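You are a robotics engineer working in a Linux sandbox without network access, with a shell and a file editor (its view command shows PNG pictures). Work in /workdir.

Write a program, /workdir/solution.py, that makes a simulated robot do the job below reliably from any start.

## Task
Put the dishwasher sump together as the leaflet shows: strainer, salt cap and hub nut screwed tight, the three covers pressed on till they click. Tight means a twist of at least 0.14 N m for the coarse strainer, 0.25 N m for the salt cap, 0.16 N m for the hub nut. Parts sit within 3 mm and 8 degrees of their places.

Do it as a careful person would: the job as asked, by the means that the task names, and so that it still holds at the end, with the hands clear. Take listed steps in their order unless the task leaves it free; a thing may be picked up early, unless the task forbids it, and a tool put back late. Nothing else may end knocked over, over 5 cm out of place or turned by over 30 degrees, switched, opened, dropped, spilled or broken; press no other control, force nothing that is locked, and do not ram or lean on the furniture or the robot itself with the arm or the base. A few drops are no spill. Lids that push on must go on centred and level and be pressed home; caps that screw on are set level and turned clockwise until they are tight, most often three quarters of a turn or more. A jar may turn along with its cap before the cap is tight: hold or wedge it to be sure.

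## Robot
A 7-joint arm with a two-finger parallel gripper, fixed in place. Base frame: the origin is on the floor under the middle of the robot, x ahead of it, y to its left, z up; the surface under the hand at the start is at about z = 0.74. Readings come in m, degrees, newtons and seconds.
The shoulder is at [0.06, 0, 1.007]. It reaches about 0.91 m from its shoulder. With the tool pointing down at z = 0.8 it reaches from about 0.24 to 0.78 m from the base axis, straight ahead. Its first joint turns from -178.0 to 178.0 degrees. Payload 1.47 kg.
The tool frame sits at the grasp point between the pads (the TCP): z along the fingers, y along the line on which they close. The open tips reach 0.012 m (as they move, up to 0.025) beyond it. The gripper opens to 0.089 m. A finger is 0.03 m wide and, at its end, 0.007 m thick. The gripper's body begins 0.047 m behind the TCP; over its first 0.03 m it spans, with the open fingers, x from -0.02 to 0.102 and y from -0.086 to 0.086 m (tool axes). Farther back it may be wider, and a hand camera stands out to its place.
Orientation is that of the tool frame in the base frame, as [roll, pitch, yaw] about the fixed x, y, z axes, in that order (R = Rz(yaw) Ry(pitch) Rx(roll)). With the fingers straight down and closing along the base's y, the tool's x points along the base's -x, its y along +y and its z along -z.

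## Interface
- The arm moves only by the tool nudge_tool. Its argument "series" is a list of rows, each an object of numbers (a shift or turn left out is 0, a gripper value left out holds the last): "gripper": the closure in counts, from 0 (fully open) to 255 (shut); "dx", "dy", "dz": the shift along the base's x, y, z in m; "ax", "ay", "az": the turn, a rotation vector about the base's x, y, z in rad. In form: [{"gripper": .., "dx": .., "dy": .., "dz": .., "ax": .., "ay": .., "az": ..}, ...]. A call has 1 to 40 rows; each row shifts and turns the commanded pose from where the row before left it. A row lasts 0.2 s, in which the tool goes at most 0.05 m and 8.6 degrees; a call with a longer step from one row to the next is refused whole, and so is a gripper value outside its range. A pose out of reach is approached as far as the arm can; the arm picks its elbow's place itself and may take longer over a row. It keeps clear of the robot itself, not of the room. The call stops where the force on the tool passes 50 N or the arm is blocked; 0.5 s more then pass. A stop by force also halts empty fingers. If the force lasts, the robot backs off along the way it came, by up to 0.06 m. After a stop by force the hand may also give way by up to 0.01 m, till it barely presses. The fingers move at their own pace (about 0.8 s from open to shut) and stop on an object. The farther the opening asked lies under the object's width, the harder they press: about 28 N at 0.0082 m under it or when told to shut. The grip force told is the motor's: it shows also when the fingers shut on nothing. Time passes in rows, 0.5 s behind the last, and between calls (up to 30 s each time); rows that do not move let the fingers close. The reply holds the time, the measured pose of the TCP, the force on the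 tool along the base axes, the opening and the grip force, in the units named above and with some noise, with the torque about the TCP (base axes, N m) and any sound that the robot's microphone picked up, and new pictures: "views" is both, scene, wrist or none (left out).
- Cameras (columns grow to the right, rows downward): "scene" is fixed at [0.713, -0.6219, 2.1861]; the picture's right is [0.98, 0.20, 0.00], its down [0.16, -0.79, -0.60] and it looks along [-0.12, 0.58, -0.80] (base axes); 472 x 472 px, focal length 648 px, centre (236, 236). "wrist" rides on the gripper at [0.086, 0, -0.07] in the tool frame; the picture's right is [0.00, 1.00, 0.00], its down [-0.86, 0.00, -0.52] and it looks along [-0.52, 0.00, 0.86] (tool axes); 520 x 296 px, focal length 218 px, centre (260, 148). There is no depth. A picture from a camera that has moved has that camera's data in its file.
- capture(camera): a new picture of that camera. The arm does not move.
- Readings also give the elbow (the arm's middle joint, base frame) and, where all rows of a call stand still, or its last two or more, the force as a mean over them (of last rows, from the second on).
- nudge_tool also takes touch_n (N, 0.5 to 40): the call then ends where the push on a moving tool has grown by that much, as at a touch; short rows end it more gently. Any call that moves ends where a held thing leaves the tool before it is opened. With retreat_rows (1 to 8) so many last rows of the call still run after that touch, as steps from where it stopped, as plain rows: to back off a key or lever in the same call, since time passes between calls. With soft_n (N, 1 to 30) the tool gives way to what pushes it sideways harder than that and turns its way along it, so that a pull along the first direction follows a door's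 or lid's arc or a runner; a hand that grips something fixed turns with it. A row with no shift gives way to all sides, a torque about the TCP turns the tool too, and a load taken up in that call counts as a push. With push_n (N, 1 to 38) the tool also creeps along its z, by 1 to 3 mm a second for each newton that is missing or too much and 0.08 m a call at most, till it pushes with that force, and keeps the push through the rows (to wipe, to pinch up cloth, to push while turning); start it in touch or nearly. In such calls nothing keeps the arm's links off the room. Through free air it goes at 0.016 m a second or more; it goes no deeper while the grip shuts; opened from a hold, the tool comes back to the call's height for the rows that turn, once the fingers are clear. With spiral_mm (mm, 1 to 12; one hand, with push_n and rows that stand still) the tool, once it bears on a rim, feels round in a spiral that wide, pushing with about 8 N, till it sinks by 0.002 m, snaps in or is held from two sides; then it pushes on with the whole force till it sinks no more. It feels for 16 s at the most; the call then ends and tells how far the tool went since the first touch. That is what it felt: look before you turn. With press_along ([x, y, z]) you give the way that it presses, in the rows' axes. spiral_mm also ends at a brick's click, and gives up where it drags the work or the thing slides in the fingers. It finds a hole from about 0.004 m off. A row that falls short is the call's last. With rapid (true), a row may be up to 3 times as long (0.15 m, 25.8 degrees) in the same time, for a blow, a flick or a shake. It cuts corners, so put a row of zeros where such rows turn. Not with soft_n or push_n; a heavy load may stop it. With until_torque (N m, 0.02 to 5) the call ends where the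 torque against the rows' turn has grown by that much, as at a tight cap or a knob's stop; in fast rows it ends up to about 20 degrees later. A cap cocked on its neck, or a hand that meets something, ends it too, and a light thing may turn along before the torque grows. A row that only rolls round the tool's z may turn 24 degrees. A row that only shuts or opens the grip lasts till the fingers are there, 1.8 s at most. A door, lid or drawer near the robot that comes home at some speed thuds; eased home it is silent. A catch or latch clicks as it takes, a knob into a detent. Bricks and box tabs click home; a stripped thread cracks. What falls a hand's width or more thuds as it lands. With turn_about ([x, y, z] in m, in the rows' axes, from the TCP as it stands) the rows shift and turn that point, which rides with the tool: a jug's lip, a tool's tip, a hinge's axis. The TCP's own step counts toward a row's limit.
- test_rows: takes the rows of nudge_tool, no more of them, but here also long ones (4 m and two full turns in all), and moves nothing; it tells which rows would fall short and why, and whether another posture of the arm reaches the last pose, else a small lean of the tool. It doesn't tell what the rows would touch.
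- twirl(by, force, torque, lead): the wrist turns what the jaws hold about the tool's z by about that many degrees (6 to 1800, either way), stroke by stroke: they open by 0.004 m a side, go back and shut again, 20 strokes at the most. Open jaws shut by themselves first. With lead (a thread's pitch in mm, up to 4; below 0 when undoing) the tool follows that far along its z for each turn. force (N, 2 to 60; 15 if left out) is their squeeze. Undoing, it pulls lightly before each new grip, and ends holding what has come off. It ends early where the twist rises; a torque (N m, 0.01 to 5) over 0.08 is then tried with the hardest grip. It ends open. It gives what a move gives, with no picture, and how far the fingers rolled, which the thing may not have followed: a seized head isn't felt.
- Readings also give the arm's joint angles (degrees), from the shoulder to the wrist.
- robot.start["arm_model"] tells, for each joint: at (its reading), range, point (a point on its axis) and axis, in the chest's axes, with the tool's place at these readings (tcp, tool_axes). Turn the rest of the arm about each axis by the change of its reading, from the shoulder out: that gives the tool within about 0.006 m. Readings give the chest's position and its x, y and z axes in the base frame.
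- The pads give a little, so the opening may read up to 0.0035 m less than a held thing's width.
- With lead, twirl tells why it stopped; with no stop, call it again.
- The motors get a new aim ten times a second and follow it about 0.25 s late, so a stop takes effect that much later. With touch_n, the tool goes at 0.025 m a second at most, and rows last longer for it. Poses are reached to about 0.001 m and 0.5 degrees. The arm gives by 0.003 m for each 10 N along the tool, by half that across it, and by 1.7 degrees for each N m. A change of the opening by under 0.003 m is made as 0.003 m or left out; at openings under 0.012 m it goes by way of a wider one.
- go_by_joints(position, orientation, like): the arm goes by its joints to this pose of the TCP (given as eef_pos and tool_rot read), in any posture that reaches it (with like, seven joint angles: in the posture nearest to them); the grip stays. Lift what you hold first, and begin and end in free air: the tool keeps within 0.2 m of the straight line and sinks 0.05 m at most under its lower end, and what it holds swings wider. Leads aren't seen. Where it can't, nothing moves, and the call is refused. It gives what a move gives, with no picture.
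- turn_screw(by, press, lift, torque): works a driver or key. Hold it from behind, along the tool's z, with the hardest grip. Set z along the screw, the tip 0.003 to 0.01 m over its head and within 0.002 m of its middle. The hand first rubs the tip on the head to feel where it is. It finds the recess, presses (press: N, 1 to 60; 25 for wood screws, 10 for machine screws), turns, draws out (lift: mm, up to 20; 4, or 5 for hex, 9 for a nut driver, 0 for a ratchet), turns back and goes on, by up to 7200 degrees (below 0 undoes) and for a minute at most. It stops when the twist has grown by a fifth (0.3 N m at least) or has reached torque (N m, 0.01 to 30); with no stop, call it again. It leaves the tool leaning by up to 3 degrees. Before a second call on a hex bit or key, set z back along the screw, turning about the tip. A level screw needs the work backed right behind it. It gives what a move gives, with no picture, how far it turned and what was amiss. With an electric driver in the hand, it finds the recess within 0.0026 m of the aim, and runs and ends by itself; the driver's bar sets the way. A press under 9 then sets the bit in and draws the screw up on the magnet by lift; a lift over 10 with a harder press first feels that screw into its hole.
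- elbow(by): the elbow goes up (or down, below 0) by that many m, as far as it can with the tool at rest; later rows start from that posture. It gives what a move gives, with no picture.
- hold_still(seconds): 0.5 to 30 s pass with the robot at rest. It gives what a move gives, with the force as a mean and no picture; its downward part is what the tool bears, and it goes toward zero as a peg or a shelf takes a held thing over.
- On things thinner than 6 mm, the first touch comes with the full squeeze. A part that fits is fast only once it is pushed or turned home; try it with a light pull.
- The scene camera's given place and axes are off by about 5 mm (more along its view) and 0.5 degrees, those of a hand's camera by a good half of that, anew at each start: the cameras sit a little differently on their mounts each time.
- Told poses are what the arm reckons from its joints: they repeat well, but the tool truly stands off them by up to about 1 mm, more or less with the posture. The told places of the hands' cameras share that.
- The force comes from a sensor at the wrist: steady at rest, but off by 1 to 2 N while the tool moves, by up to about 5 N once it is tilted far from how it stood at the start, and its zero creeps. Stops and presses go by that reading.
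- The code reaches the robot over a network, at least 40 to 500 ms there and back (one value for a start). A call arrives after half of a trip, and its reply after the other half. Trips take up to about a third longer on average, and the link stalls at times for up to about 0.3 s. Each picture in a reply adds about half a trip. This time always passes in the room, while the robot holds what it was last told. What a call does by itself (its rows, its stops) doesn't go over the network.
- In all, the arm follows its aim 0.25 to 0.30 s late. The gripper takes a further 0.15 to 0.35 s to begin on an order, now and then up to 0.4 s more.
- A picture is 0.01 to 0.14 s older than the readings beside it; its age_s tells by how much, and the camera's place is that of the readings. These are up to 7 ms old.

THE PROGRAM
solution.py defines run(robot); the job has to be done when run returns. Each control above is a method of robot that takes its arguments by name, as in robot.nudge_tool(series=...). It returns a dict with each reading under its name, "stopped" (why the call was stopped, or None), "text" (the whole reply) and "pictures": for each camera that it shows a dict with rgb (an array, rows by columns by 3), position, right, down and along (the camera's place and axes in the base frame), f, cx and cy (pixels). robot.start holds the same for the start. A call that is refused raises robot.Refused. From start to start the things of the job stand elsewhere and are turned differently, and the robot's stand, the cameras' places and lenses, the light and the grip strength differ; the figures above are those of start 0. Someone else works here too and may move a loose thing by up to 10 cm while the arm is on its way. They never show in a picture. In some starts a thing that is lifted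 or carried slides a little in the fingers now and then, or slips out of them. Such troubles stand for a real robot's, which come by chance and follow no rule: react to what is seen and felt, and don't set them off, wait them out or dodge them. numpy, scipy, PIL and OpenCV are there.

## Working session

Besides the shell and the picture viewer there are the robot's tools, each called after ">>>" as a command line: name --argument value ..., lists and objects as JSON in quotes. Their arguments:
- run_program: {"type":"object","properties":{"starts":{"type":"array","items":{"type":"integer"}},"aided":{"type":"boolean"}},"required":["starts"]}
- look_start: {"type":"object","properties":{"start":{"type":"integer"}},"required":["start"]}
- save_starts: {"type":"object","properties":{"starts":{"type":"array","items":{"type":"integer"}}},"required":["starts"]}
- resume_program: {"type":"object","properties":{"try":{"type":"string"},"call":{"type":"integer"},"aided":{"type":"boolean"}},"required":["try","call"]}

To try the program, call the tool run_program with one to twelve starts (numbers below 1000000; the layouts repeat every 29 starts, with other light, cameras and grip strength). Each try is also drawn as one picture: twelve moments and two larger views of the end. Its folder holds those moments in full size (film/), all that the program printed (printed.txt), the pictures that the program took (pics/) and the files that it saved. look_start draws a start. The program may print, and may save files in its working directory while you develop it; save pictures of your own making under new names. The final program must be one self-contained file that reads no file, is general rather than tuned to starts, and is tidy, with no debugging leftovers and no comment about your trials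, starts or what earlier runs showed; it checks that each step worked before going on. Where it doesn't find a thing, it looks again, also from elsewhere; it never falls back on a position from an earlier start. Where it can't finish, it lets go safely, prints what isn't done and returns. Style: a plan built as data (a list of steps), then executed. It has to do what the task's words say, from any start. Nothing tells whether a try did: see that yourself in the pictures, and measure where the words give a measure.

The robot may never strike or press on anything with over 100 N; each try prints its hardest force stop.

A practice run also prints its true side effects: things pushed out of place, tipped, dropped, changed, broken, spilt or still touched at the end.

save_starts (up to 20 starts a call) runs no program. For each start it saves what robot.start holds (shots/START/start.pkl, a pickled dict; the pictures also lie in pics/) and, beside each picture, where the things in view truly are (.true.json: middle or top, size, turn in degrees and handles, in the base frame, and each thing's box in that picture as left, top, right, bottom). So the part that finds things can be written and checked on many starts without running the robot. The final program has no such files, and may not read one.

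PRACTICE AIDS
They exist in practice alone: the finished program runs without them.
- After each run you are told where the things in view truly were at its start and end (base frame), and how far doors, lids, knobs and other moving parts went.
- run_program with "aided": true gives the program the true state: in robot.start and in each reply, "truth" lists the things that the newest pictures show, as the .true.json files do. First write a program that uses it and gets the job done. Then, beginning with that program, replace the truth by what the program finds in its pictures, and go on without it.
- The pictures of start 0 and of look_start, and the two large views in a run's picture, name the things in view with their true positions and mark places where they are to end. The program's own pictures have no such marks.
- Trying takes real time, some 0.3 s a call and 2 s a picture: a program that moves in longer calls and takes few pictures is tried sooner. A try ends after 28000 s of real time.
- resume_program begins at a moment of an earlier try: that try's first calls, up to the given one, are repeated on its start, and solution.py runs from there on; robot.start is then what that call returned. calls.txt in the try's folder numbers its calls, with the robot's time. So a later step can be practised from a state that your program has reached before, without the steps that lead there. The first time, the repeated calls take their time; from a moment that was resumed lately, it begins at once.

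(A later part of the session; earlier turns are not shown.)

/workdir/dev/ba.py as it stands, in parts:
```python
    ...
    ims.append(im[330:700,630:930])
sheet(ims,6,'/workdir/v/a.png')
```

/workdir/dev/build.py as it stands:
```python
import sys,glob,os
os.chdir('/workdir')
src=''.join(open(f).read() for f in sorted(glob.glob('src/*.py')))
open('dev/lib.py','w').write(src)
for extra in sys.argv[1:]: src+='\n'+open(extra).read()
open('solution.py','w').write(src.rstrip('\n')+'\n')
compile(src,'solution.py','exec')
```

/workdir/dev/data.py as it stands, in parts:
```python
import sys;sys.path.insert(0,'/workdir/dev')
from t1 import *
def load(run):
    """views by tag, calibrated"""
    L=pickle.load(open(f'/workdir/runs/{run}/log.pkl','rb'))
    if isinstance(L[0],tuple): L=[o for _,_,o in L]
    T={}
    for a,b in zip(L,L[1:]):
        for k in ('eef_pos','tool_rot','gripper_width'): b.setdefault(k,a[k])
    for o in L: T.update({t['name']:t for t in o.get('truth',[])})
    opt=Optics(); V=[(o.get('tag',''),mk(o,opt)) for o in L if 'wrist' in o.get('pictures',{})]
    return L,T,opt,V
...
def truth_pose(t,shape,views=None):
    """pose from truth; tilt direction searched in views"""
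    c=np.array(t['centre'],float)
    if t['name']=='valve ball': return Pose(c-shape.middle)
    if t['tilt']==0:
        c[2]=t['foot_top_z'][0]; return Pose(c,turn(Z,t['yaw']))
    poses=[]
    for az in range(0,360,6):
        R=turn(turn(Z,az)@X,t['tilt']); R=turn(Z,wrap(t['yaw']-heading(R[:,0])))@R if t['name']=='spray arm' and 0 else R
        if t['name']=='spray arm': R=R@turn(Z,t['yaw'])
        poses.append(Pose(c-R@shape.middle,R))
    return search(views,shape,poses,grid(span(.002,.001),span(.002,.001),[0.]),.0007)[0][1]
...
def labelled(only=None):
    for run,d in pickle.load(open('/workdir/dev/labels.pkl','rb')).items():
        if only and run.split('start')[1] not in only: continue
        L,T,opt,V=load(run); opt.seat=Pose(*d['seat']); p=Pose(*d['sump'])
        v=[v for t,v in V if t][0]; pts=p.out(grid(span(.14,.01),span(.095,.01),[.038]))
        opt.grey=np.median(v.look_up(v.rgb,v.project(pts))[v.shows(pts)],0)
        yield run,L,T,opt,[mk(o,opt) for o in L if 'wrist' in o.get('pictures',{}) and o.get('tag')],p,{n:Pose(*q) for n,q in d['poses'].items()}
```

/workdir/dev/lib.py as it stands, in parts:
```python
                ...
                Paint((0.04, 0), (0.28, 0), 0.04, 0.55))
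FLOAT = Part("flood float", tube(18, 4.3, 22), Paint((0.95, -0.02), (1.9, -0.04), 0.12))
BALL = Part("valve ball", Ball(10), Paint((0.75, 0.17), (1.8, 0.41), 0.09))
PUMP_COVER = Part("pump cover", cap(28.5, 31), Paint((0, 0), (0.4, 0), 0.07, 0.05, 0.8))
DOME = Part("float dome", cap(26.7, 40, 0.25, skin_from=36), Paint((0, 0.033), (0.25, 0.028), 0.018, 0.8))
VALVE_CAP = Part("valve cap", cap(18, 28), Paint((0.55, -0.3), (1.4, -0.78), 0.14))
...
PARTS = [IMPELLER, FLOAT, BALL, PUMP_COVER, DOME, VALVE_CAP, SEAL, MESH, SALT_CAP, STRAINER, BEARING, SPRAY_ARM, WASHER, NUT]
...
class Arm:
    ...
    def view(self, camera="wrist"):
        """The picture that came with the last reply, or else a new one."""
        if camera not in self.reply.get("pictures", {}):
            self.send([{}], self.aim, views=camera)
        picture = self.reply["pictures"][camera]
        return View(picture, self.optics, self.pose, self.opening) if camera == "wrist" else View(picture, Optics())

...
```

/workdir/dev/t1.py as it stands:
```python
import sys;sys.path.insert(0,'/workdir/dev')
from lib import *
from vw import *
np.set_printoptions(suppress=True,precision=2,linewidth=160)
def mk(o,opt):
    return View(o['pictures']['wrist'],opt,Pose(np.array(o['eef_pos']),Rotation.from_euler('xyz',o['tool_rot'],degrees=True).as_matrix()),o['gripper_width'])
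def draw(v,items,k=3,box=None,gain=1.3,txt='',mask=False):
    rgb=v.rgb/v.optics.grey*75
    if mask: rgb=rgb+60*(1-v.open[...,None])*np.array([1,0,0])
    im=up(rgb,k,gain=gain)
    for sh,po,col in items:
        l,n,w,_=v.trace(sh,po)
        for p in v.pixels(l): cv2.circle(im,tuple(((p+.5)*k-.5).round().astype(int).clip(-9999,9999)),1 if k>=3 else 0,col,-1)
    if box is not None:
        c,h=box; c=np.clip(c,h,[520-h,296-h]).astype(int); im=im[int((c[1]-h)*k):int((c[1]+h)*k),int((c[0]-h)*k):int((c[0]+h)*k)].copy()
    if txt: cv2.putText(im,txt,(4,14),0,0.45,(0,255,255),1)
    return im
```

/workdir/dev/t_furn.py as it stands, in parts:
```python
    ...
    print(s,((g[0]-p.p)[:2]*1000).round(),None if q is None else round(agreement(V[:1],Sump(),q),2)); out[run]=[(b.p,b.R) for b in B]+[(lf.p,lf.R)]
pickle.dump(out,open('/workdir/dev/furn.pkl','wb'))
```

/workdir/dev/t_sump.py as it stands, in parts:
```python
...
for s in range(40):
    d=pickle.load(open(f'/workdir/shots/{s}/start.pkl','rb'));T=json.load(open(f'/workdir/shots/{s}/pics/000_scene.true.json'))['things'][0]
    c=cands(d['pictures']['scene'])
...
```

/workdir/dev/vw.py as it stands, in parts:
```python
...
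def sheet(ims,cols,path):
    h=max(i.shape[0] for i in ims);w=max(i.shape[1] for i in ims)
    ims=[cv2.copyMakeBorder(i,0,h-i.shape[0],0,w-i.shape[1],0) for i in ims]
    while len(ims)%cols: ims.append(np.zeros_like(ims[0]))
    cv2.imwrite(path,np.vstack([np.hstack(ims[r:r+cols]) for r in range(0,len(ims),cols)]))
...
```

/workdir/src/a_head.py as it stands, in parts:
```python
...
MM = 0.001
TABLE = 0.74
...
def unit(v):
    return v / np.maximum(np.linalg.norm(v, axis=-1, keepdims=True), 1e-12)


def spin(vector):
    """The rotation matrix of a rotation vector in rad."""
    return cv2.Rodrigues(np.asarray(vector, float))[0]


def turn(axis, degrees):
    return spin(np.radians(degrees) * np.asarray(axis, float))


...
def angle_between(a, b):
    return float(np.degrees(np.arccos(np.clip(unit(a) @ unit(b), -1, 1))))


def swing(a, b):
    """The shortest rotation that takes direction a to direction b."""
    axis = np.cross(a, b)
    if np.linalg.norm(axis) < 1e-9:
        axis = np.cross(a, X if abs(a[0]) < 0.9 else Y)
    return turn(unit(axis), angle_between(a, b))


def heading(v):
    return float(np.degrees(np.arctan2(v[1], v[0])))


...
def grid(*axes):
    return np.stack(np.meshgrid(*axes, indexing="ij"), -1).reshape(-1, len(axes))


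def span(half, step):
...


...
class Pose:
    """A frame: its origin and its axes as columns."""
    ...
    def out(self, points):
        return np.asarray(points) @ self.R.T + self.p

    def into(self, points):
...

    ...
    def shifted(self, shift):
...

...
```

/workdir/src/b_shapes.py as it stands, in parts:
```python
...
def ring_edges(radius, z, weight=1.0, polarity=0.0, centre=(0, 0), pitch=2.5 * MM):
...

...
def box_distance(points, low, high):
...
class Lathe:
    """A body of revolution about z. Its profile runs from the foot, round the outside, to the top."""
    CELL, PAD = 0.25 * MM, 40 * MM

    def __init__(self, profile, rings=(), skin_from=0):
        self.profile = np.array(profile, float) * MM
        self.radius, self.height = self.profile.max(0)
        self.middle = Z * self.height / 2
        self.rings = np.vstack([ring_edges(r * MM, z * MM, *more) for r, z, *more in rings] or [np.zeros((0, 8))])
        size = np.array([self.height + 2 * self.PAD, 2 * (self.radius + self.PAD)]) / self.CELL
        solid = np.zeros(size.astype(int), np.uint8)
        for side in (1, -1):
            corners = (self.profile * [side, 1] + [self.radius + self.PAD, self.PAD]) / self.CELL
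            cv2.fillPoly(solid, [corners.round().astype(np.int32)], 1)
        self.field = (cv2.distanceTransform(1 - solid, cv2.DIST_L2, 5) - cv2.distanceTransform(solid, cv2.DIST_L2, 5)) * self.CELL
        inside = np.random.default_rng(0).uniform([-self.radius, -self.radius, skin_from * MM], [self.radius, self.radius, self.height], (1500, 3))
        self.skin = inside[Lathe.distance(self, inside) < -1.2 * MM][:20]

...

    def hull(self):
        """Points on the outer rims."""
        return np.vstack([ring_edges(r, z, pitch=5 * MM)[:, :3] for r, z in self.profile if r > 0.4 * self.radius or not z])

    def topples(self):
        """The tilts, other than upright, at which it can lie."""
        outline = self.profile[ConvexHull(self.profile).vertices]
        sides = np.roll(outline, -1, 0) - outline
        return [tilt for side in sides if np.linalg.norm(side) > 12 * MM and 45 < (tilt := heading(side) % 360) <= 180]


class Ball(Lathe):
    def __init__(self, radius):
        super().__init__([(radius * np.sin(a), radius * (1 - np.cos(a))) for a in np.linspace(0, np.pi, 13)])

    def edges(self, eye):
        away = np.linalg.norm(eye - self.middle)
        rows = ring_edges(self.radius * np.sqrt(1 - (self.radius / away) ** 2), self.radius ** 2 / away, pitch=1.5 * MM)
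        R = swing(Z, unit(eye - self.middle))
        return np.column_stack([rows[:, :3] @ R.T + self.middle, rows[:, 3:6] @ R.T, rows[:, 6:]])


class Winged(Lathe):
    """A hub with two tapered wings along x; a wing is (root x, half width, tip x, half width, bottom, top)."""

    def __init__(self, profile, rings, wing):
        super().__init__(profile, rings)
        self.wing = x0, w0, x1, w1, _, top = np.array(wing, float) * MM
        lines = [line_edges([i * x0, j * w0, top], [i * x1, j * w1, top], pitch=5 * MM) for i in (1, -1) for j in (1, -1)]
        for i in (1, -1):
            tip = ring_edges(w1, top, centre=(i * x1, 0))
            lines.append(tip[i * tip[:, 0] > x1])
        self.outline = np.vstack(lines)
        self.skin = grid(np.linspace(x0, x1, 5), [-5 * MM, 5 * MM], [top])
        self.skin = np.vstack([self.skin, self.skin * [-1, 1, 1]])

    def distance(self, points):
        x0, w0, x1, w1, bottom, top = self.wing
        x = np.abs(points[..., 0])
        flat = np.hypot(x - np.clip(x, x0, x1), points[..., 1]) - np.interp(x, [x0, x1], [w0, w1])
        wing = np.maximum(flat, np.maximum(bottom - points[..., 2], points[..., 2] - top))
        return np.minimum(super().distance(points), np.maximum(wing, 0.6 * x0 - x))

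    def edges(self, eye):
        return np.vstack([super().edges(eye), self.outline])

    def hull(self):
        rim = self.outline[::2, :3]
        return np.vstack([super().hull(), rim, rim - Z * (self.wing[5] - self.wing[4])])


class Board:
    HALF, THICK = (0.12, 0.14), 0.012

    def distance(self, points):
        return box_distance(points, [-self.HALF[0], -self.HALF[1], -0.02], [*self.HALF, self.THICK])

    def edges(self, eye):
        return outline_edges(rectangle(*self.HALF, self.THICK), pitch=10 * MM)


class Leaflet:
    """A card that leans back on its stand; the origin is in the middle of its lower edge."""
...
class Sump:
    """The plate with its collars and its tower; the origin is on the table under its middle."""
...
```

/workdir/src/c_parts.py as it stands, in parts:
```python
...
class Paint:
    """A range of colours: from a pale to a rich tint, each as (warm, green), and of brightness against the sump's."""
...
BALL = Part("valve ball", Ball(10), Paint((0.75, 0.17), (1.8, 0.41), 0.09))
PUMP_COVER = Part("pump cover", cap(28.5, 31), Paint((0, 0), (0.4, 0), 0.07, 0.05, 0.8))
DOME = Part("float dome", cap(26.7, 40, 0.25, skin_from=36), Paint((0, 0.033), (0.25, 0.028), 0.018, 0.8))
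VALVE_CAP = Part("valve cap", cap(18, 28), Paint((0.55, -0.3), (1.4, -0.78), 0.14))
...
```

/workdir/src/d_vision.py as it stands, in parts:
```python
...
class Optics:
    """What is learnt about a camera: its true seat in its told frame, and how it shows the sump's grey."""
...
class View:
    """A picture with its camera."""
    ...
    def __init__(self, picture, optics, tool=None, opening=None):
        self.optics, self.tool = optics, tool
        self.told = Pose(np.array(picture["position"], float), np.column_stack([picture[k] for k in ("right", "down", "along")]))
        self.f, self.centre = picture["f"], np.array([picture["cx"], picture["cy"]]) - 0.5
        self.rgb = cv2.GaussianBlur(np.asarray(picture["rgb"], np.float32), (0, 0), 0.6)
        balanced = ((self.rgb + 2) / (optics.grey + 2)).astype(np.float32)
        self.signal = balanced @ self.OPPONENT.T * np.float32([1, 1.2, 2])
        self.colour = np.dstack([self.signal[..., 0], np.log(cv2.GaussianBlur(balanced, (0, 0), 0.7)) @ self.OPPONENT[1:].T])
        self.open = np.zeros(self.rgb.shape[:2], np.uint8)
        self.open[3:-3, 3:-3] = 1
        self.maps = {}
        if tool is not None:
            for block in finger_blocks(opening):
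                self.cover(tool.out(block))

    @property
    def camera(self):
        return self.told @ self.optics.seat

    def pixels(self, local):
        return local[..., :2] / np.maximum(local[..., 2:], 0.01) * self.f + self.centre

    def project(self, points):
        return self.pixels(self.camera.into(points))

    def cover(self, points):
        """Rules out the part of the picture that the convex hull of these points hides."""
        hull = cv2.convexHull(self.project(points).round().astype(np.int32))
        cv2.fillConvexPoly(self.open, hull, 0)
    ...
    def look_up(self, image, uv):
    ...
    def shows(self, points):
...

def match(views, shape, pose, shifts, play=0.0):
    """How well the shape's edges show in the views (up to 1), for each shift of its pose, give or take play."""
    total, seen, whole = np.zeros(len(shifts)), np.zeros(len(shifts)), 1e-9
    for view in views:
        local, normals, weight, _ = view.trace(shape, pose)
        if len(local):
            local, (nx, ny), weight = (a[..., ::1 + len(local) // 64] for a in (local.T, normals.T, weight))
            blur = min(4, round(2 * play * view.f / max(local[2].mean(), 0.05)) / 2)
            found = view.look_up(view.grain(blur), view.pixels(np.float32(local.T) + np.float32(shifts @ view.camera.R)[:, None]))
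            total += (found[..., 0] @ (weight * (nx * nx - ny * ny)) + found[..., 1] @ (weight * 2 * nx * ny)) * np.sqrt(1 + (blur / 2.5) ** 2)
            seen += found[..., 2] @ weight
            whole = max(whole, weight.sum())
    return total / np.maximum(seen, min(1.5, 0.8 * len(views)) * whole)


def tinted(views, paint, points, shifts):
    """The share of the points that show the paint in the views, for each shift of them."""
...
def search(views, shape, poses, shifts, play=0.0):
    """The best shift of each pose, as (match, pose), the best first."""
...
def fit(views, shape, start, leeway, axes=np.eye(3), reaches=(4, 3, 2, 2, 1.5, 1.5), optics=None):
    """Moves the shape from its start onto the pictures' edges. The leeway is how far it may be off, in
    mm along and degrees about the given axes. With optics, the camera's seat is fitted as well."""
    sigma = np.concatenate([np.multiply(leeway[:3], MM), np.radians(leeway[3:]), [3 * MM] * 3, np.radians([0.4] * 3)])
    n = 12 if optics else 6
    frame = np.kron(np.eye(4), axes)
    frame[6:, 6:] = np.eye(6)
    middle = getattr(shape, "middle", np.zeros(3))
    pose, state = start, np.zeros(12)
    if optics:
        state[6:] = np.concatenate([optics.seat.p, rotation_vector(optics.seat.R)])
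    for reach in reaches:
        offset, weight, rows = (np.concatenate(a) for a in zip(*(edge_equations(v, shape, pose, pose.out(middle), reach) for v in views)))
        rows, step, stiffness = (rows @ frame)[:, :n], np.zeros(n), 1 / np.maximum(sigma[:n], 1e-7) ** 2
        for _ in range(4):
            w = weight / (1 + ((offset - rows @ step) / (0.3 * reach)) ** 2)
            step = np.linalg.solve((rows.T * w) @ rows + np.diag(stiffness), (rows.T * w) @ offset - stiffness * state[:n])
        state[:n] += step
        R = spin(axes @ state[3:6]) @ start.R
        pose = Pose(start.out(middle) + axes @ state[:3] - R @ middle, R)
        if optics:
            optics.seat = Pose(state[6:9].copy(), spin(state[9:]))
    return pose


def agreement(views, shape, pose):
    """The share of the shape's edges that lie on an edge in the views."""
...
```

```bash
cd /workdir && cat > src/g_world.py <<'E'

# ------------------------------------------------------------------ what is where

class Bench:
    """The things on the table, as far as they are known."""
    PEG = 0.009

    def __init__(self, sump, sump_pose, boards, leaflet):
        self.sump, self.sump_pose, self.boards = sump, sump_pose, boards
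        self.fixed = [(Board(), pose) for pose in boards] + [(Leaflet(), leaflet)]
        self.poses = {}

    def seat(self, name):
        return self.sump_pose @ Pose(self.sump.seat(name))

    def distance(self, points, but=None, flat=True):
        """How far the points are from all things but one part; without flat, table and boards do not count."""
        d = points[..., 2] - TABLE + (0 if flat else 1)
        things = self.fixed[0 if flat else len(self.boards):] + [(self.sump, self.sump_pose)]
        low, high = points.reshape(-1, 3).min(0), points.reshape(-1, 3).max(0)
        things += [(part.shape, pose) for part, pose in self.poses.items()
                   if part is not but and box_distance(pose.out(part.shape.middle), low, high) < part.shape.extent + 0.06]
        for shape, pose in things:
            d = np.minimum(d, shape.distance(pose.into(points)))
        return d

    def off_board(self, points):
        """The level way from the nearest board to each point."""
        ways = []
        for board in self.boards:
            local = board.into(points) * [1, 1, 0]
            ways.append((local - np.clip(local, [-Board.HALF[0], -Board.HALF[1], 0], [*Board.HALF, 0])) @ board.R.T)
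        return np.take_along_axis(np.array(ways), np.linalg.norm(ways, axis=-1).argmin(0)[None, ..., None], 0)[0]

    def ground(self, points):
        return TABLE + Board.THICK * (np.abs(self.off_board(points)).sum(-1) == 0)

    def standing(self, shape, points):
        """How the shape stands with its foot over each point: flat, or propped on a board's edge. Gives the
        foot's place and the tilt as a rotation vector."""
        way = self.off_board(points)
        gap, tilt = np.linalg.norm(way, axis=1), 0.3
        for _ in range(3):
            tilt = np.arcsin(np.minimum(Board.THICK / (shape.foot + gap / np.cos(tilt)), 0.7))
        tilt *= (gap > 0) & (gap < shape.foot - MM)
        return np.column_stack([points[:, :2], self.ground(points) + shape.foot * np.sin(tilt)]), np.cross(Z, unit(way)) * tilt[:, None]

    def settled(self, shape, pose):
        """The pose, raised or lowered till the shape rests on the table or a board."""
        hull = pose.out(shape.hull)
        return pose.shifted(Z * (self.ground(hull) - hull[:, 2]).max())

    def merit(self, part, views, pose):
        """How well the part in this pose explains the views, from 0 to 1."""
        tint = tinted(views, part.paint, pose.out(part.shape.skin), np.zeros((1, 3)))[0]
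        return agreement(views, part.shape, pose) * np.sqrt(min(1.0, tint / 0.7))

    def refined(self, part, views, pose):
        """The pose that fits the views best near this one, as (merit, pose); a flat rest is preferred."""
        shape, views = part.shape, facing(views, pose.out(part.shape.middle), 5)
        free = fit(views, shape, pose, (5, 5, 3, 7, 7, 5))
        found = [(self.merit(part, views, free), free)]
        if free.tilt < 9 or shape.round:
            level = Pose(free.p.copy(), swing(free.axis, Z) @ free.R)
            for floor in (TABLE, TABLE + Board.THICK, TABLE + Board.THICK + self.PEG):
                if abs(level.out(shape.middle)[2] - shape.middle[2] - floor) < 4 * MM:
                    flat = fit(views, shape, level.shifted(Z * (floor - level.p[2])), (5, 5, 0.2, 0, 0, 5), reaches=(3, 2, 1.5, 1.5))
                    found.append((self.merit(part, views, flat) + 0.04, flat))
        return max(found, key=lambda item: item[0])

    def spots(self, part, views, points, step):
        """Rough poses of the part standing over the points, the likeliest first."""
        shape = part.shape
        feet, tilts = self.standing(shape, points)
        if shape.height < 6 * MM:
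            pegs = feet[feet[:, 2] == TABLE + Board.THICK] + Z * self.PEG
            feet, tilts = np.vstack([feet, pegs]), np.vstack([tilts, 0 * pegs])
        free = self.distance(feet + shape.middle, part, flat=False) > min(0.5 * shape.radius, shape.height)
        feet, tilts = feet[free], tilts[free]
        _, group = np.unique(np.column_stack([np.floor(feet[:, :2] / 0.06), np.round(tilts / 0.17)]), axis=0, return_inverse=True)
        found = []
        for k in range(group.max(initial=-1) + 1):
            pose = Pose(feet[group == k].mean(0), spin(tilts[group == k].mean(0)))
            shifts, near = feet[group == k] - pose.p, facing(views, pose.p, 4)
            tint = tinted(near, part.paint, pose.out(shape.hub.skin), shifts)
            if tint.max() > 0.25:
                shifts, tint = shifts[tint > 0.25], np.minimum(tint[tint > 0.25], 0.7)
                score = match(near, shape.hub, pose, shifts, step / 3) + 0.6 * tint
                found.append((score.max(), pose.shifted(shifts[score.argmax()])))
        best = []
        for _, pose in sorted(found, key=lambda item: -item[0]):
            if all(np.linalg.norm(pose.p - other.p) > 8 * MM for other in best):
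                best.append(pose)
        return best

    def other_ways(self, part, views, pose, step):
        """Rough poses of the part at this spot that are not plain standing: turned, or toppled."""
        shape, views = part.shape, facing(views, pose.p, 4)
        if shape.hub is not shape:
            poses = [Pose(pose.p, turn(Z, yaw) @ turn(Y, slope) @ turn(X, roll)) for yaw in range(0, 180, 3) for slope, roll in ((0, 0), (6, 0), (-6, 0))]
            return [pose for _, pose in search(views, shape, poses, grid(span(0.004, 0.002), span(0.004, 0.002), span(0.004, 0.004)), step / 3)[:3]]
        middle, found = pose.out(shape.middle), []
        for tilt in shape.topples():
            turns = [turn(Z, yaw) @ turn(Y, tilt) for yaw in range(0, 360 if tilt < 180 else 1, 12)]
            poses = [self.settled(shape, Pose(middle - R @ shape.middle, R)) for R in turns]
            found += search(views, shape, poses, grid(span(0.021, step), span(0.021, step), [-0.008, -0.004, 0]), step / 3)[:2]
        return [pose for _, pose in found]

    def locate(self, part, views, points, step):
        """The part's likeliest pose over the points, as (merit, pose)."""
        spots = self.spots(part, views, points, step)
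        found = [(0.0, None)] + [self.refined(part, views, pose) for pose in spots[:6] if part.shape.hub is part.shape]
        for spot in spots[:6 if part.shape.hub is not part.shape else 2]:
            if max(item[0] for item in found) < 0.8:
                found += [(merit - 0.05, pose) for merit, pose in (self.refined(part, views, way) for way in self.other_ways(part, views, spot, step))]
        return max(found, key=lambda item: item[0])
E
python - <<'E'
s=open('src/b_shapes.py').read()
s=s.replace('''        self.middle = Z * self.height / 2
''','''        self.middle, self.foot = Z * self.height / 2, self.profile[self.profile[:, 1] == 0, 0].max()
        self.hub, self.round, self.extent = self, False, np.hypot(self.radius, self.height / 2)
        self.hull = np.vstack([ring_edges(r, z, pitch=5 * MM)[:, :3] for r, z in self.profile if r > 0.4 * self.radius or not z])
''')
a=s.index('    def hull(self):'); b=s.index('    def topples')
s=s[:a]+s[b:]
a=s.index('\n    def hull(self):'); b=s.index('\n\nclass Board')
s=s[:a]+s[b:]
s=s.replace('''        self.outline = np.vstack(lines)
''','''        self.outline, self.hub, self.extent = np.vstack(lines), Lathe(profile, rings), x1 + w1
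        self.hull = np.vstack([self.hull, self.outline[:, :3], self.outline[:, :3] - Z * (top - bottom)])
''').replace("x0, w0, x1, w1, _, top = np.array","x0, w0, x1, w1, bottom, top = np.array")
s=s.replace('''np.linspace(0, np.pi, 13)])
''','''np.linspace(0, np.pi, 13)])
        self.round = True
''')
s=s.replace('''        outline = self.profile[ConvexHull(self.profile).vertices]
''','''        outline = np.vstack([self.profile, self.profile * [-1, 1]])
        outline = outline[ConvexHull(outline).vertices]
''')
open('src/b_shapes.py','w').write(s)
s=open('src/d_vision.py').read()
s=s.replace('''def match(views''','''def facing(views, point, most):
    """The views that show the point best."""
    near = [view for view in views if view.camera.into(point)[2] > 0.03 and view.shows(point + 0.02 * grid([-1, 1], [-1, 1], [0])).sum() > 1]
    return sorted(near, key=lambda view: np.linalg.norm(view.camera.p - point))[:most]


def match(views''')
s=s.replace("min(1.5, 0.8 * len(views)) * whole)","0.8 * np.clip(len(views), 1, 2) * whole)")
s=s.replace('''    for reach in reaches:
        offset''','''    for reach in reaches if views else ():
        offset''')
s=s.replace('''    @property
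    def camera(self):
        return self.told @ self.optics.seat
''','''    @property
    def camera(self):
        if self.seated[0] is not self.optics.seat:
            self.seated = self.optics.seat, self.told @ self.optics.seat
        return self.seated[1]
''').replace("        self.maps = {}\n        if tool","        self.maps, self.seated = {}, (None, None)\n        if tool")
open('src/d_vision.py','w').write(s)
E
python dev/build.py; cat > dev/t_loc.py <<'E'
import sys;sys.path.insert(0,'/workdir/dev')
from data import *
import time
F=pickle.load(open('/workdir/dev/furn.pkl','rb'))
for run,L,T,opt,V,p,P in labelled(sys.argv[1].split(',') if len(sys.argv)>1 else None):
    f=[Pose(*a) for a in F[run]]; b=Bench(Sump(),p,f[:2],f[2]); t0=time.time(); s=run[4:]
    pts=p.out(grid(span(.68,.004),span(.28,.004)+.02,[0.]))
    for part in PARTS:
        m,q=b.locate(part,V,pts,.004); tq=P[part.name]; sh=part.shape
        if q is None: s+=f' {part.name}:NONE'; continue
        e=np.linalg.norm(q.out(sh.middle)-tq.out(sh.middle))*1000; a=0 if sh.round else angle_between(q.axis,tq.axis)
        s+=f" {part.name.split()[-1][:4]}:{m:.2f}"+(f"[{e:.0f}mm {a:.0f}d T{tq.tilt:.0f} m{b.refined(part,V,tq)[0]:.2f}]" if e>1.5 or a>4 else '')
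    print(s,f'{time.time()-t0:.0f}s',flush=True)
E
(python dev/t_loc.py 10,2,30,34,36,37 > /tmp/o1 2>&1 &  python dev/t_loc.py 41,42,47,49,54,57 > /tmp/o2 2>&1; wait); cat /tmp/o1 /tmp/o2
```

```text
/workdir/dev/lib.py:816: RuntimeWarning: divide by zero encountered in divide
  tilt = np.arcsin(np.minimum(Board.THICK / (shape.foot + gap / np.cos(tilt)), 0.7))
start10 impe:0.55 floa:0.79 ball:0.65 cove:0.73 dome:0.19[274mm 93d T0 m0.39] cap:0.69[2mm 2d T0 m0.67] seal:0.81 filt:0.62[2mm 5d T16 m0.62] cap:0.74 stra:0.60[2mm 3d T0 m0.60] ring:0.78 arm:0.79 wash:0.71 nut:0.78[2mm 4d T0 m0.76] 17s
start2 impe:0.66 floa:0.76 ball:0.73 cove:0.79 dome:0.56[3mm 3d T0 m0.50] cap:0.70 seal:0.86 filt:0.76 cap:0.85 stra:0.61 ring:0.86 arm:0.70 wash:0.73 nut:0.81 17s
start30 impe:0.71 floa:0.88 ball:0.76 cove:0.84 dome:0.69 cap:0.82 seal:0.88 filt:0.78 cap:0.85[2mm 1d T0 m0.84] stra:0.62 ring:0.89 arm:0.72 wash:0.81 nut:0.86[2mm 2d T0 m0.85] 18s
start34 impe:0.74 floa:0.88 ball:0.77 cove:0.79 dome:0.67 cap:0.79 seal:0.84 filt:0.71 cap:0.77 stra:0.63 ring:0.84 arm:0.75 wash:0.74 nut:0.72 21s
start36 impe:0.71 floa:0.95 ball:0.83 cove:0.85 dome:0.49 cap:0.86 seal:0.89 filt:0.85 cap:0.90 stra:0.54 ring:0.91 arm:0.72 wash:0.80 nut:0.83 20s
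start37 impe:0.69 floa:0.63 ball:0.59 cove:0.70 dome:0.63 cap:0.66 seal:0.82 filt:0.69 cap:0.87 stra:0.57 ring:0.81 arm:0.68 wash:0.72 nut:0.72 22s
/workdir/dev/lib.py:816: RuntimeWarning: divide by zero encountered in divide
  tilt = np.arcsin(np.minimum(Board.THICK / (shape.foot + gap / np.cos(tilt)), 0.7))
start41 impe:0.64 floa:0.81 ball:0.59 cove:0.78 dome:0.17[191mm 0d T0 m0.40] cap:0.74 seal:0.82 filt:0.72 cap:0.86 stra:0.60 ring:0.81 arm:0.69 wash:0.73 nut:0.83 16s
start42 impe:0.61 floa:0.74 ball:0.69 cove:0.71 dome:0.66 cap:0.70 seal:0.81 filt:0.65[1mm 4d T26 m0.65] cap:0.84 stra:0.63 ring:0.79 arm:0.58 wash:0.71 nut:0.73 17s
start47 impe:0.76 floa:0.71 ball:0.63 cove:0.80 dome:0.71 cap:0.77 seal:0.87 filt:0.73 cap:0.89 stra:0.49 ring:0.88 arm:0.75 wash:0.79 nut:0.82[2mm 2d T0 m0.83] 18s
start49 impe:0.67 floa:0.90 ball:0.71 cove:0.80 dome:0.68 cap:0.78 seal:0.89 filt:0.84 cap:0.86 stra:0.62 ring:0.89 arm:0.79 wash:0.79 nut:0.83 21s
start54 impe:0.62 floa:0.82 ball:0.78[2mm 0d T0 m0.78] cove:0.76 dome:0.74 cap:0.77 seal:0.86 filt:0.77[3mm 1d T16 m0.77] cap:0.84 stra:0.56 ring:0.87 arm:0.79 wash:0.78 nut:0.77 21s
start57 impe:0.77 floa:0.80 ball:0.78 cove:0.82 dome:0.76 cap:0.73 seal:0.87 filt:0.78 cap:0.82 stra:0.69 ring:0.91 arm:0.71 wash:0.80 nut:0.75 21s
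```

```bash
cd /workdir && cat > dev/col3.py <<'E'
import sys;sys.path.insert(0,'/workdir/dev')
from data import *
for run,L,T,opt,V,p,P in labelled():
    q=P['float dome']; s=run[4:]+f" z{q.p[2]:.3f}"
    for v in facing(V,q.p,4):
        pts=q.out(DOME.shape.skin); pts=pts[v.shows(pts)]
        if len(pts): s+=' '+str(np.median(v.look_up(v.colour,v.project(pts)),0).round(3).tolist()).replace('0000','')[:0]+'(%.2f %.2f %.3f a%.2f)'%(*np.median(v.look_up(v.colour,v.project(pts)),0),agreement([v],DOME.shape,q))
    print(s)
E
python dev/col3.py
```

```text
start10 z0.752 (1.32 0.16 0.002 a0.52) (1.41 0.12 0.008 a0.46) (1.33 0.10 0.010 a0.81)
start2 z0.752 (1.46 0.14 0.011 a0.63) (1.49 0.13 0.016 a0.57) (1.41 -0.01 0.028 a0.46)
start30 z0.740 (1.52 0.02 0.024 a0.71) (1.40 -0.01 0.033 a0.64) (1.66 -0.01 0.040 a0.64) (1.38 0.01 0.029 a0.66)
start34 z0.748 (1.96 0.00 0.028 a0.72) (2.02 -0.00 0.031 a0.70) (2.06 0.01 0.031 a0.64) (1.81 0.02 0.026 a0.62)
start36 z0.752 (1.41 0.14 0.004 a0.79) (1.45 0.15 0.003 a0.71) (1.37 0.10 0.009 a0.80)
start37 z0.740 (1.41 0.03 0.027 a0.63) (1.37 0.01 0.037 a0.65) (1.50 0.01 0.039 a0.53) (1.20 0.03 0.034 a0.53)
start41 z0.752 (1.29 0.16 -0.001 a0.81) (1.17 0.14 0.002 a0.60) (1.19 0.10 0.003 a0.75)
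start42 z0.740 (1.46 0.04 0.024 a0.56) (1.56 0.03 0.025 a0.59) (1.52 0.01 0.035 a0.67) (1.39 0.01 0.032 a0.69)
start47 z0.740 (1.80 0.02 0.019 a0.56) (1.53 0.00 0.023 a0.78) (1.47 0.01 0.027 a0.65) (1.55 0.01 0.026 a0.56)
start49 z0.750 (1.53 0.02 0.023 a0.72) (1.69 0.01 0.035 a0.63) (1.51 0.02 0.033 a0.70) (1.82 0.02 0.032 a0.64)
start54 z0.746 (1.40 0.02 0.031 a0.66) (1.21 0.03 0.028 a0.85) (1.39 0.01 0.033 a0.60)
start57 z0.740 (1.71 0.01 0.027 a0.77) (1.68 -0.01 0.037 a0.64) (1.57 -0.01 0.035 a0.46) (1.41 0.00 0.034 a0.76)
```

```bash
cd /workdir && python - <<'E'
s=open('src/c_parts.py').read()
s=s.replace("Paint((0, 0.033), (0.25, 0.028), 0.018, 0.8)","Paint((0, 0.033), (0.19, -0.001), 0.018, 0.8)")
open('src/c_parts.py','w').write(s)
s=open('src/g_world.py').read()
a=s.index('    def refined'); b=s.index('    def spots')
s=s[:a]+'''    def refined(self, part, views, pose):
        """The resting pose near this one that fits the views best, as (merit, pose)."""
        shape, views = part.shape, facing(views, pose.out(part.shape.middle), 5)
        free = fit(views, shape, pose, (5, 5, 3, 7, 7, 5))
        middle, level = free.out(shape.middle), swing(free.axis, Z) @ free.R
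        floors = [TABLE, TABLE + Board.THICK] + [TABLE + Board.THICK + self.PEG] * shape.thin
        poses = [fit(views, shape, Pose(np.array([*middle[:2], floor]), level), (5, 5, 0.2, 0, 0, 5), reaches=(3, 2, 1.5, 1.5))
                 for floor in floors if free.tilt < shape.least_tilt and abs(middle[2] - shape.middle[2] - floor) < 5.5 * MM]
        if poses:
            return max(((self.merit(part, views, flat), flat) for flat in poses), key=lambda item: item[0])
        afloat = abs(self.settled(shape, free).p[2] - free.p[2]) > 6 * MM
        return self.merit(part, views, free) - 0.03 - 0.1 * afloat, free

'''+s[b:]
s=s.replace("shape.height < 6 * MM:","shape.thin:").replace("np.arcsin(np.minimum(Board.THICK / (shape.foot + gap / np.cos(tilt)), 0.7))","np.arcsin(Board.THICK / np.maximum(shape.foot + gap / np.cos(tilt), 1.4 * Board.THICK))")
open('src/g_world.py','w').write(s)
s=open('src/b_shapes.py').read()
s=s.replace("self.hub, self.round, self.extent = self, False, np.hypot(self.radius, self.height / 2)","self.hub, self.thin, self.extent = self, self.height < 6 * MM, np.hypot(self.radius, self.height / 2)")
s=s.replace("    CELL, PAD = 0.25 * MM, 40 * MM\n","    CELL, PAD = 0.25 * MM, 40 * MM\n    least_tilt = 9\n")
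s=s.replace("        self.round = True\n","").replace("class Ball(Lathe):\n","class Ball(Lathe):\n    least_tilt = 180\n\n")
s=s.replace('''bottom, top)."""

    def __init__(self, profile, rings, wing)''','''bottom, top)."""
    least_tilt = 2.5

    def __init__(self, profile, rings, wing)''')
open('src/b_shapes.py','w').write(s)
s=open('dev/t_loc.py').read()
s=s.replace("0 if sh.round else","0 if part is BALL else").replace("for part in PARTS:","for part in sorted(PARTS,key=lambda p:-np.hypot(*p.paint.rich)):").replace("        e=np.linalg","        b.poses[part]=q\n        e=np.linalg")
open('dev/t_loc.py','w').write(s)
E
python dev/build.py;(python dev/t_loc.py 10,2,30,34,36,37 > /tmp/o1 2>&1 &  python dev/t_loc.py 41,42,47,49,54,57 > /tmp/o2 2>&1; wait); cat /tmp/o1 /tmp/o2
```

```text
Traceback (most recent call last):
  File "/workdir/dev/t_loc.py", line 9, in <module>
    m,q=b.locate(part,V,pts,.004); tq=P[part.name]; sh=part.shape
        ~~~~~~~~^^^^^^^^^^^^^^^^^
  File "/workdir/dev/lib.py", line 887, in locate
    found = [(0.0, None)] + [self.refined(part, views, pose) for pose in spots[:6] if part.shape.hub is part.shape]
                             ~~~~~~~~~~~~^^^^^^^^^^^^^^^^^^^
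  File "/workdir/dev/lib.py", line 838, in refined
    floors = [TABLE, TABLE + Board.THICK] + [TABLE + Board.THICK + self.PEG] * shape.thin
                                            ~~~~~~~~~~~~~~~~~~~~~~~~~~~~~~~~~^~~~~~~~~~~~
TypeError: can't multiply sequence by non-int of type 'numpy.bool'
Traceback (most recent call last):
  File "/workdir/dev/t_loc.py", line 9, in <module>
    m,q=b.locate(part,V,pts,.004); tq=P[part.name]; sh=part.shape
        ~~~~~~~~^^^^^^^^^^^^^^^^^
  File "/workdir/dev/lib.py", line 887, in locate
    found = [(0.0, None)] + [self.refined(part, views, pose) for pose in spots[:6] if part.shape.hub is part.shape]
                             ~~~~~~~~~~~~^^^^^^^^^^^^^^^^^^^
  File "/workdir/dev/lib.py", line 838, in refined
    floors = [TABLE, TABLE + Board.THICK] + [TABLE + Board.THICK + self.PEG] * shape.thin
                                            ~~~~~~~~~~~~~~~~~~~~~~~~~~~~~~~~~^~~~~~~~~~~~
TypeError: can't multiply sequence by non-int of type 'numpy.bool'
```

```bash
cd /workdir && sed -i 's/self, self.height < 6 \* MM, np/self, bool(self.height < 6 * MM), np/' src/b_shapes.py; python dev/build.py;(python dev/t_loc.py 10,2,30,34,36,37 > /tmp/o1 2>&1 &  python dev/t_loc.py 41,42,47,49,54,57 > /tmp/o2 2>&1; wait); cat /tmp/o1 /tmp/o2
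```

```text
start10 wash:0.68 floa:0.75 ball:0.59 cap:0.64 stra:0.53 nut:0.72 seal:0.77 cap:0.70 cove:0.69 impe:0.52 filt:0.59[2mm 5d T16 m0.59] ring:0.74 dome:0.60 arm:0.75 22s
start2 wash:0.70 floa:0.72 ball:0.68 cap:0.66 stra:0.57 nut:0.76 seal:0.82 cap:0.81 cove:0.75 impe:0.63 filt:0.72 ring:0.82 dome:0.58 arm:0.66 22s
start30 wash:0.77 floa:0.84 ball:0.72 cap:0.78 stra:0.58 nut:0.76[1mm 178d T0 m0.76] seal:0.84 cap:0.75 cove:0.80 impe:0.68 filt:0.74 ring:0.85 dome:0.64 arm:0.68 22s
start34 wash:0.70 floa:0.85 ball:0.72 cap:0.72 stra:0.58 nut:0.69 seal:0.80 cap:0.74 cove:0.76 impe:0.70 filt:0.67 ring:0.80 dome:0.64 arm:0.71 21s
start36 wash:0.76 floa:0.91 ball:0.79 cap:0.82 stra:0.51 nut:0.79 seal:0.85 cap:0.86 cove:0.81 impe:0.67 filt:0.81 ring:0.87 dome:0.77 arm:0.69 19s
start37 wash:0.68 floa:0.60 ball:0.55 cap:0.62 stra:0.52 nut:0.68 seal:0.78 cap:0.83 cove:0.66 impe:0.65 filt:0.64 ring:0.77 dome:0.59 arm:0.65 22s
start41 wash:0.68 floa:0.77 ball:0.54 cap:0.70 stra:0.57 nut:0.79 seal:0.78 cap:0.80 cove:0.74 impe:0.60 filt:0.68 ring:0.77 dome:0.72 arm:0.63[1mm 4d T0 m0.68] 21s
start42 wash:0.67 floa:0.70 ball:0.65 cap:0.66 stra:0.60 nut:0.68 seal:0.77 cap:0.81 cove:0.67 impe:0.56 filt:0.62[1mm 4d T26 m0.62] ring:0.75 dome:0.62 arm:0.55 21s
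start47 wash:0.75 floa:0.68 ball:0.59 cap:0.74 stra:0.46 nut:0.75 seal:0.83 cap:0.84 cove:0.76 impe:0.72 filt:0.70 ring:0.84 dome:0.66 arm:0.67[1mm 4d T0 m0.75] 21s
start49 wash:0.76 floa:0.86 ball:0.67 cap:0.74 stra:0.58 nut:0.78 seal:0.85 cap:0.82 cove:0.76 impe:0.64 filt:0.79 ring:0.86 dome:0.65 arm:0.75 21s
start54 wash:0.74 floa:0.78 ball:0.74[2mm 0d T0 m0.74] cap:0.72 stra:0.52 nut:0.73 seal:0.82 cap:0.78 cove:0.72 impe:0.59 filt:0.74[3mm 1d T16 m0.74] ring:0.83 dome:0.71 arm:0.75 22s
start57 wash:0.76 floa:0.76 ball:0.73 cap:0.70 stra:0.64 nut:0.72 seal:0.83 cap:0.77 cove:0.78 impe:0.73 filt:0.74 ring:0.87 dome:0.72 arm:0.68 21s
```

```bash
cd /workdir && python - <<'E'
s=open('src/g_world.py').read()
a=s.index('        poses = [fit(views, shape, Pose(np.array([*middle'); b=s.index('    def spots')
s=s[:a]+'''        poses = [fit(views, shape, Pose(np.array([*middle[:2], floor]), level), (5, 5, 0.2, 0, 0, 5), reaches=(3, 2, 1.5, 1.5))
                 for floor in floors if free.tilt < max(9, shape.least_tilt) and abs(middle[2] - shape.middle[2] - floor) < 5.5 * MM]
        found = [(self.merit(part, views, flat), flat) for flat in poses]
        if free.tilt > shape.least_tilt or not found:
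            afloat = abs(self.settled(shape, free).p[2] - free.p[2]) > 6 * MM
            found.append((self.merit(part, views, free) - 0.03 - 0.1 * afloat, free))
        return max(found, key=lambda item: item[0])

'''+s[b:]
open('src/g_world.py','w').write(s)
s=open('src/b_shapes.py').read()
s=s.replace('''        return [tilt for side in sides if np.linalg.norm(side) > 12 * MM and 45 < (tilt := heading(side) % 360) <= 180]''','''        most = 180 if len(self.profile) > 4 else 90
        return [tilt for side in sides if np.linalg.norm(side) > 12 * MM and 45 < (tilt := heading(side) % 360) <= most]''')
open('src/b_shapes.py','w').write(s)
E
python dev/build.py; python - <<'E'
import sys;sys.path.insert(0,'/workdir/dev')
from data import *
import json
ims=[]
for s in (24,17,22,8,19,3):
    d=pickle.load(open(f'/workdir/shots/{s}/start.pkl','rb')); v=View(d['pictures']['scene'],Optics())
    t=[t for t in json.load(open(f'/workdir/shots/{s}/pics/000_scene.true.json'))['things'] if t['name']=='spray arm'][0]
    c=np.array(t['centre']); b=np.degrees(np.arctan2(c[1],c[0]-.06))
    P=grid(-span(.2,.0012),-span(.2,.0012),[0.])@turn(Z,b).T+c
    n=int(np.sqrt(len(P))); uv=v.project(P).reshape(n,n,2).astype(np.float32)
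    ims.append(up(cv2.remap(v.rgb,uv[...,0],uv[...,1],cv2.INTER_CUBIC),1,gain=1.3,txt=f"{s} r{np.hypot(c[0]-.06,c[1]):.3f} z{c[2]} T{t['tilt']}"))
for run,L,T,opt,V,p,P in labelled(['37']):
    c=P['flood float'].out(FLOAT.shape.middle)
    for v in facing(V,c,4): ims.append(draw(v,[],k=4,box=(v.project(c),42)))
sheet(ims,5,'/workdir/v/a.png')
E
```

```text
(no output)
```

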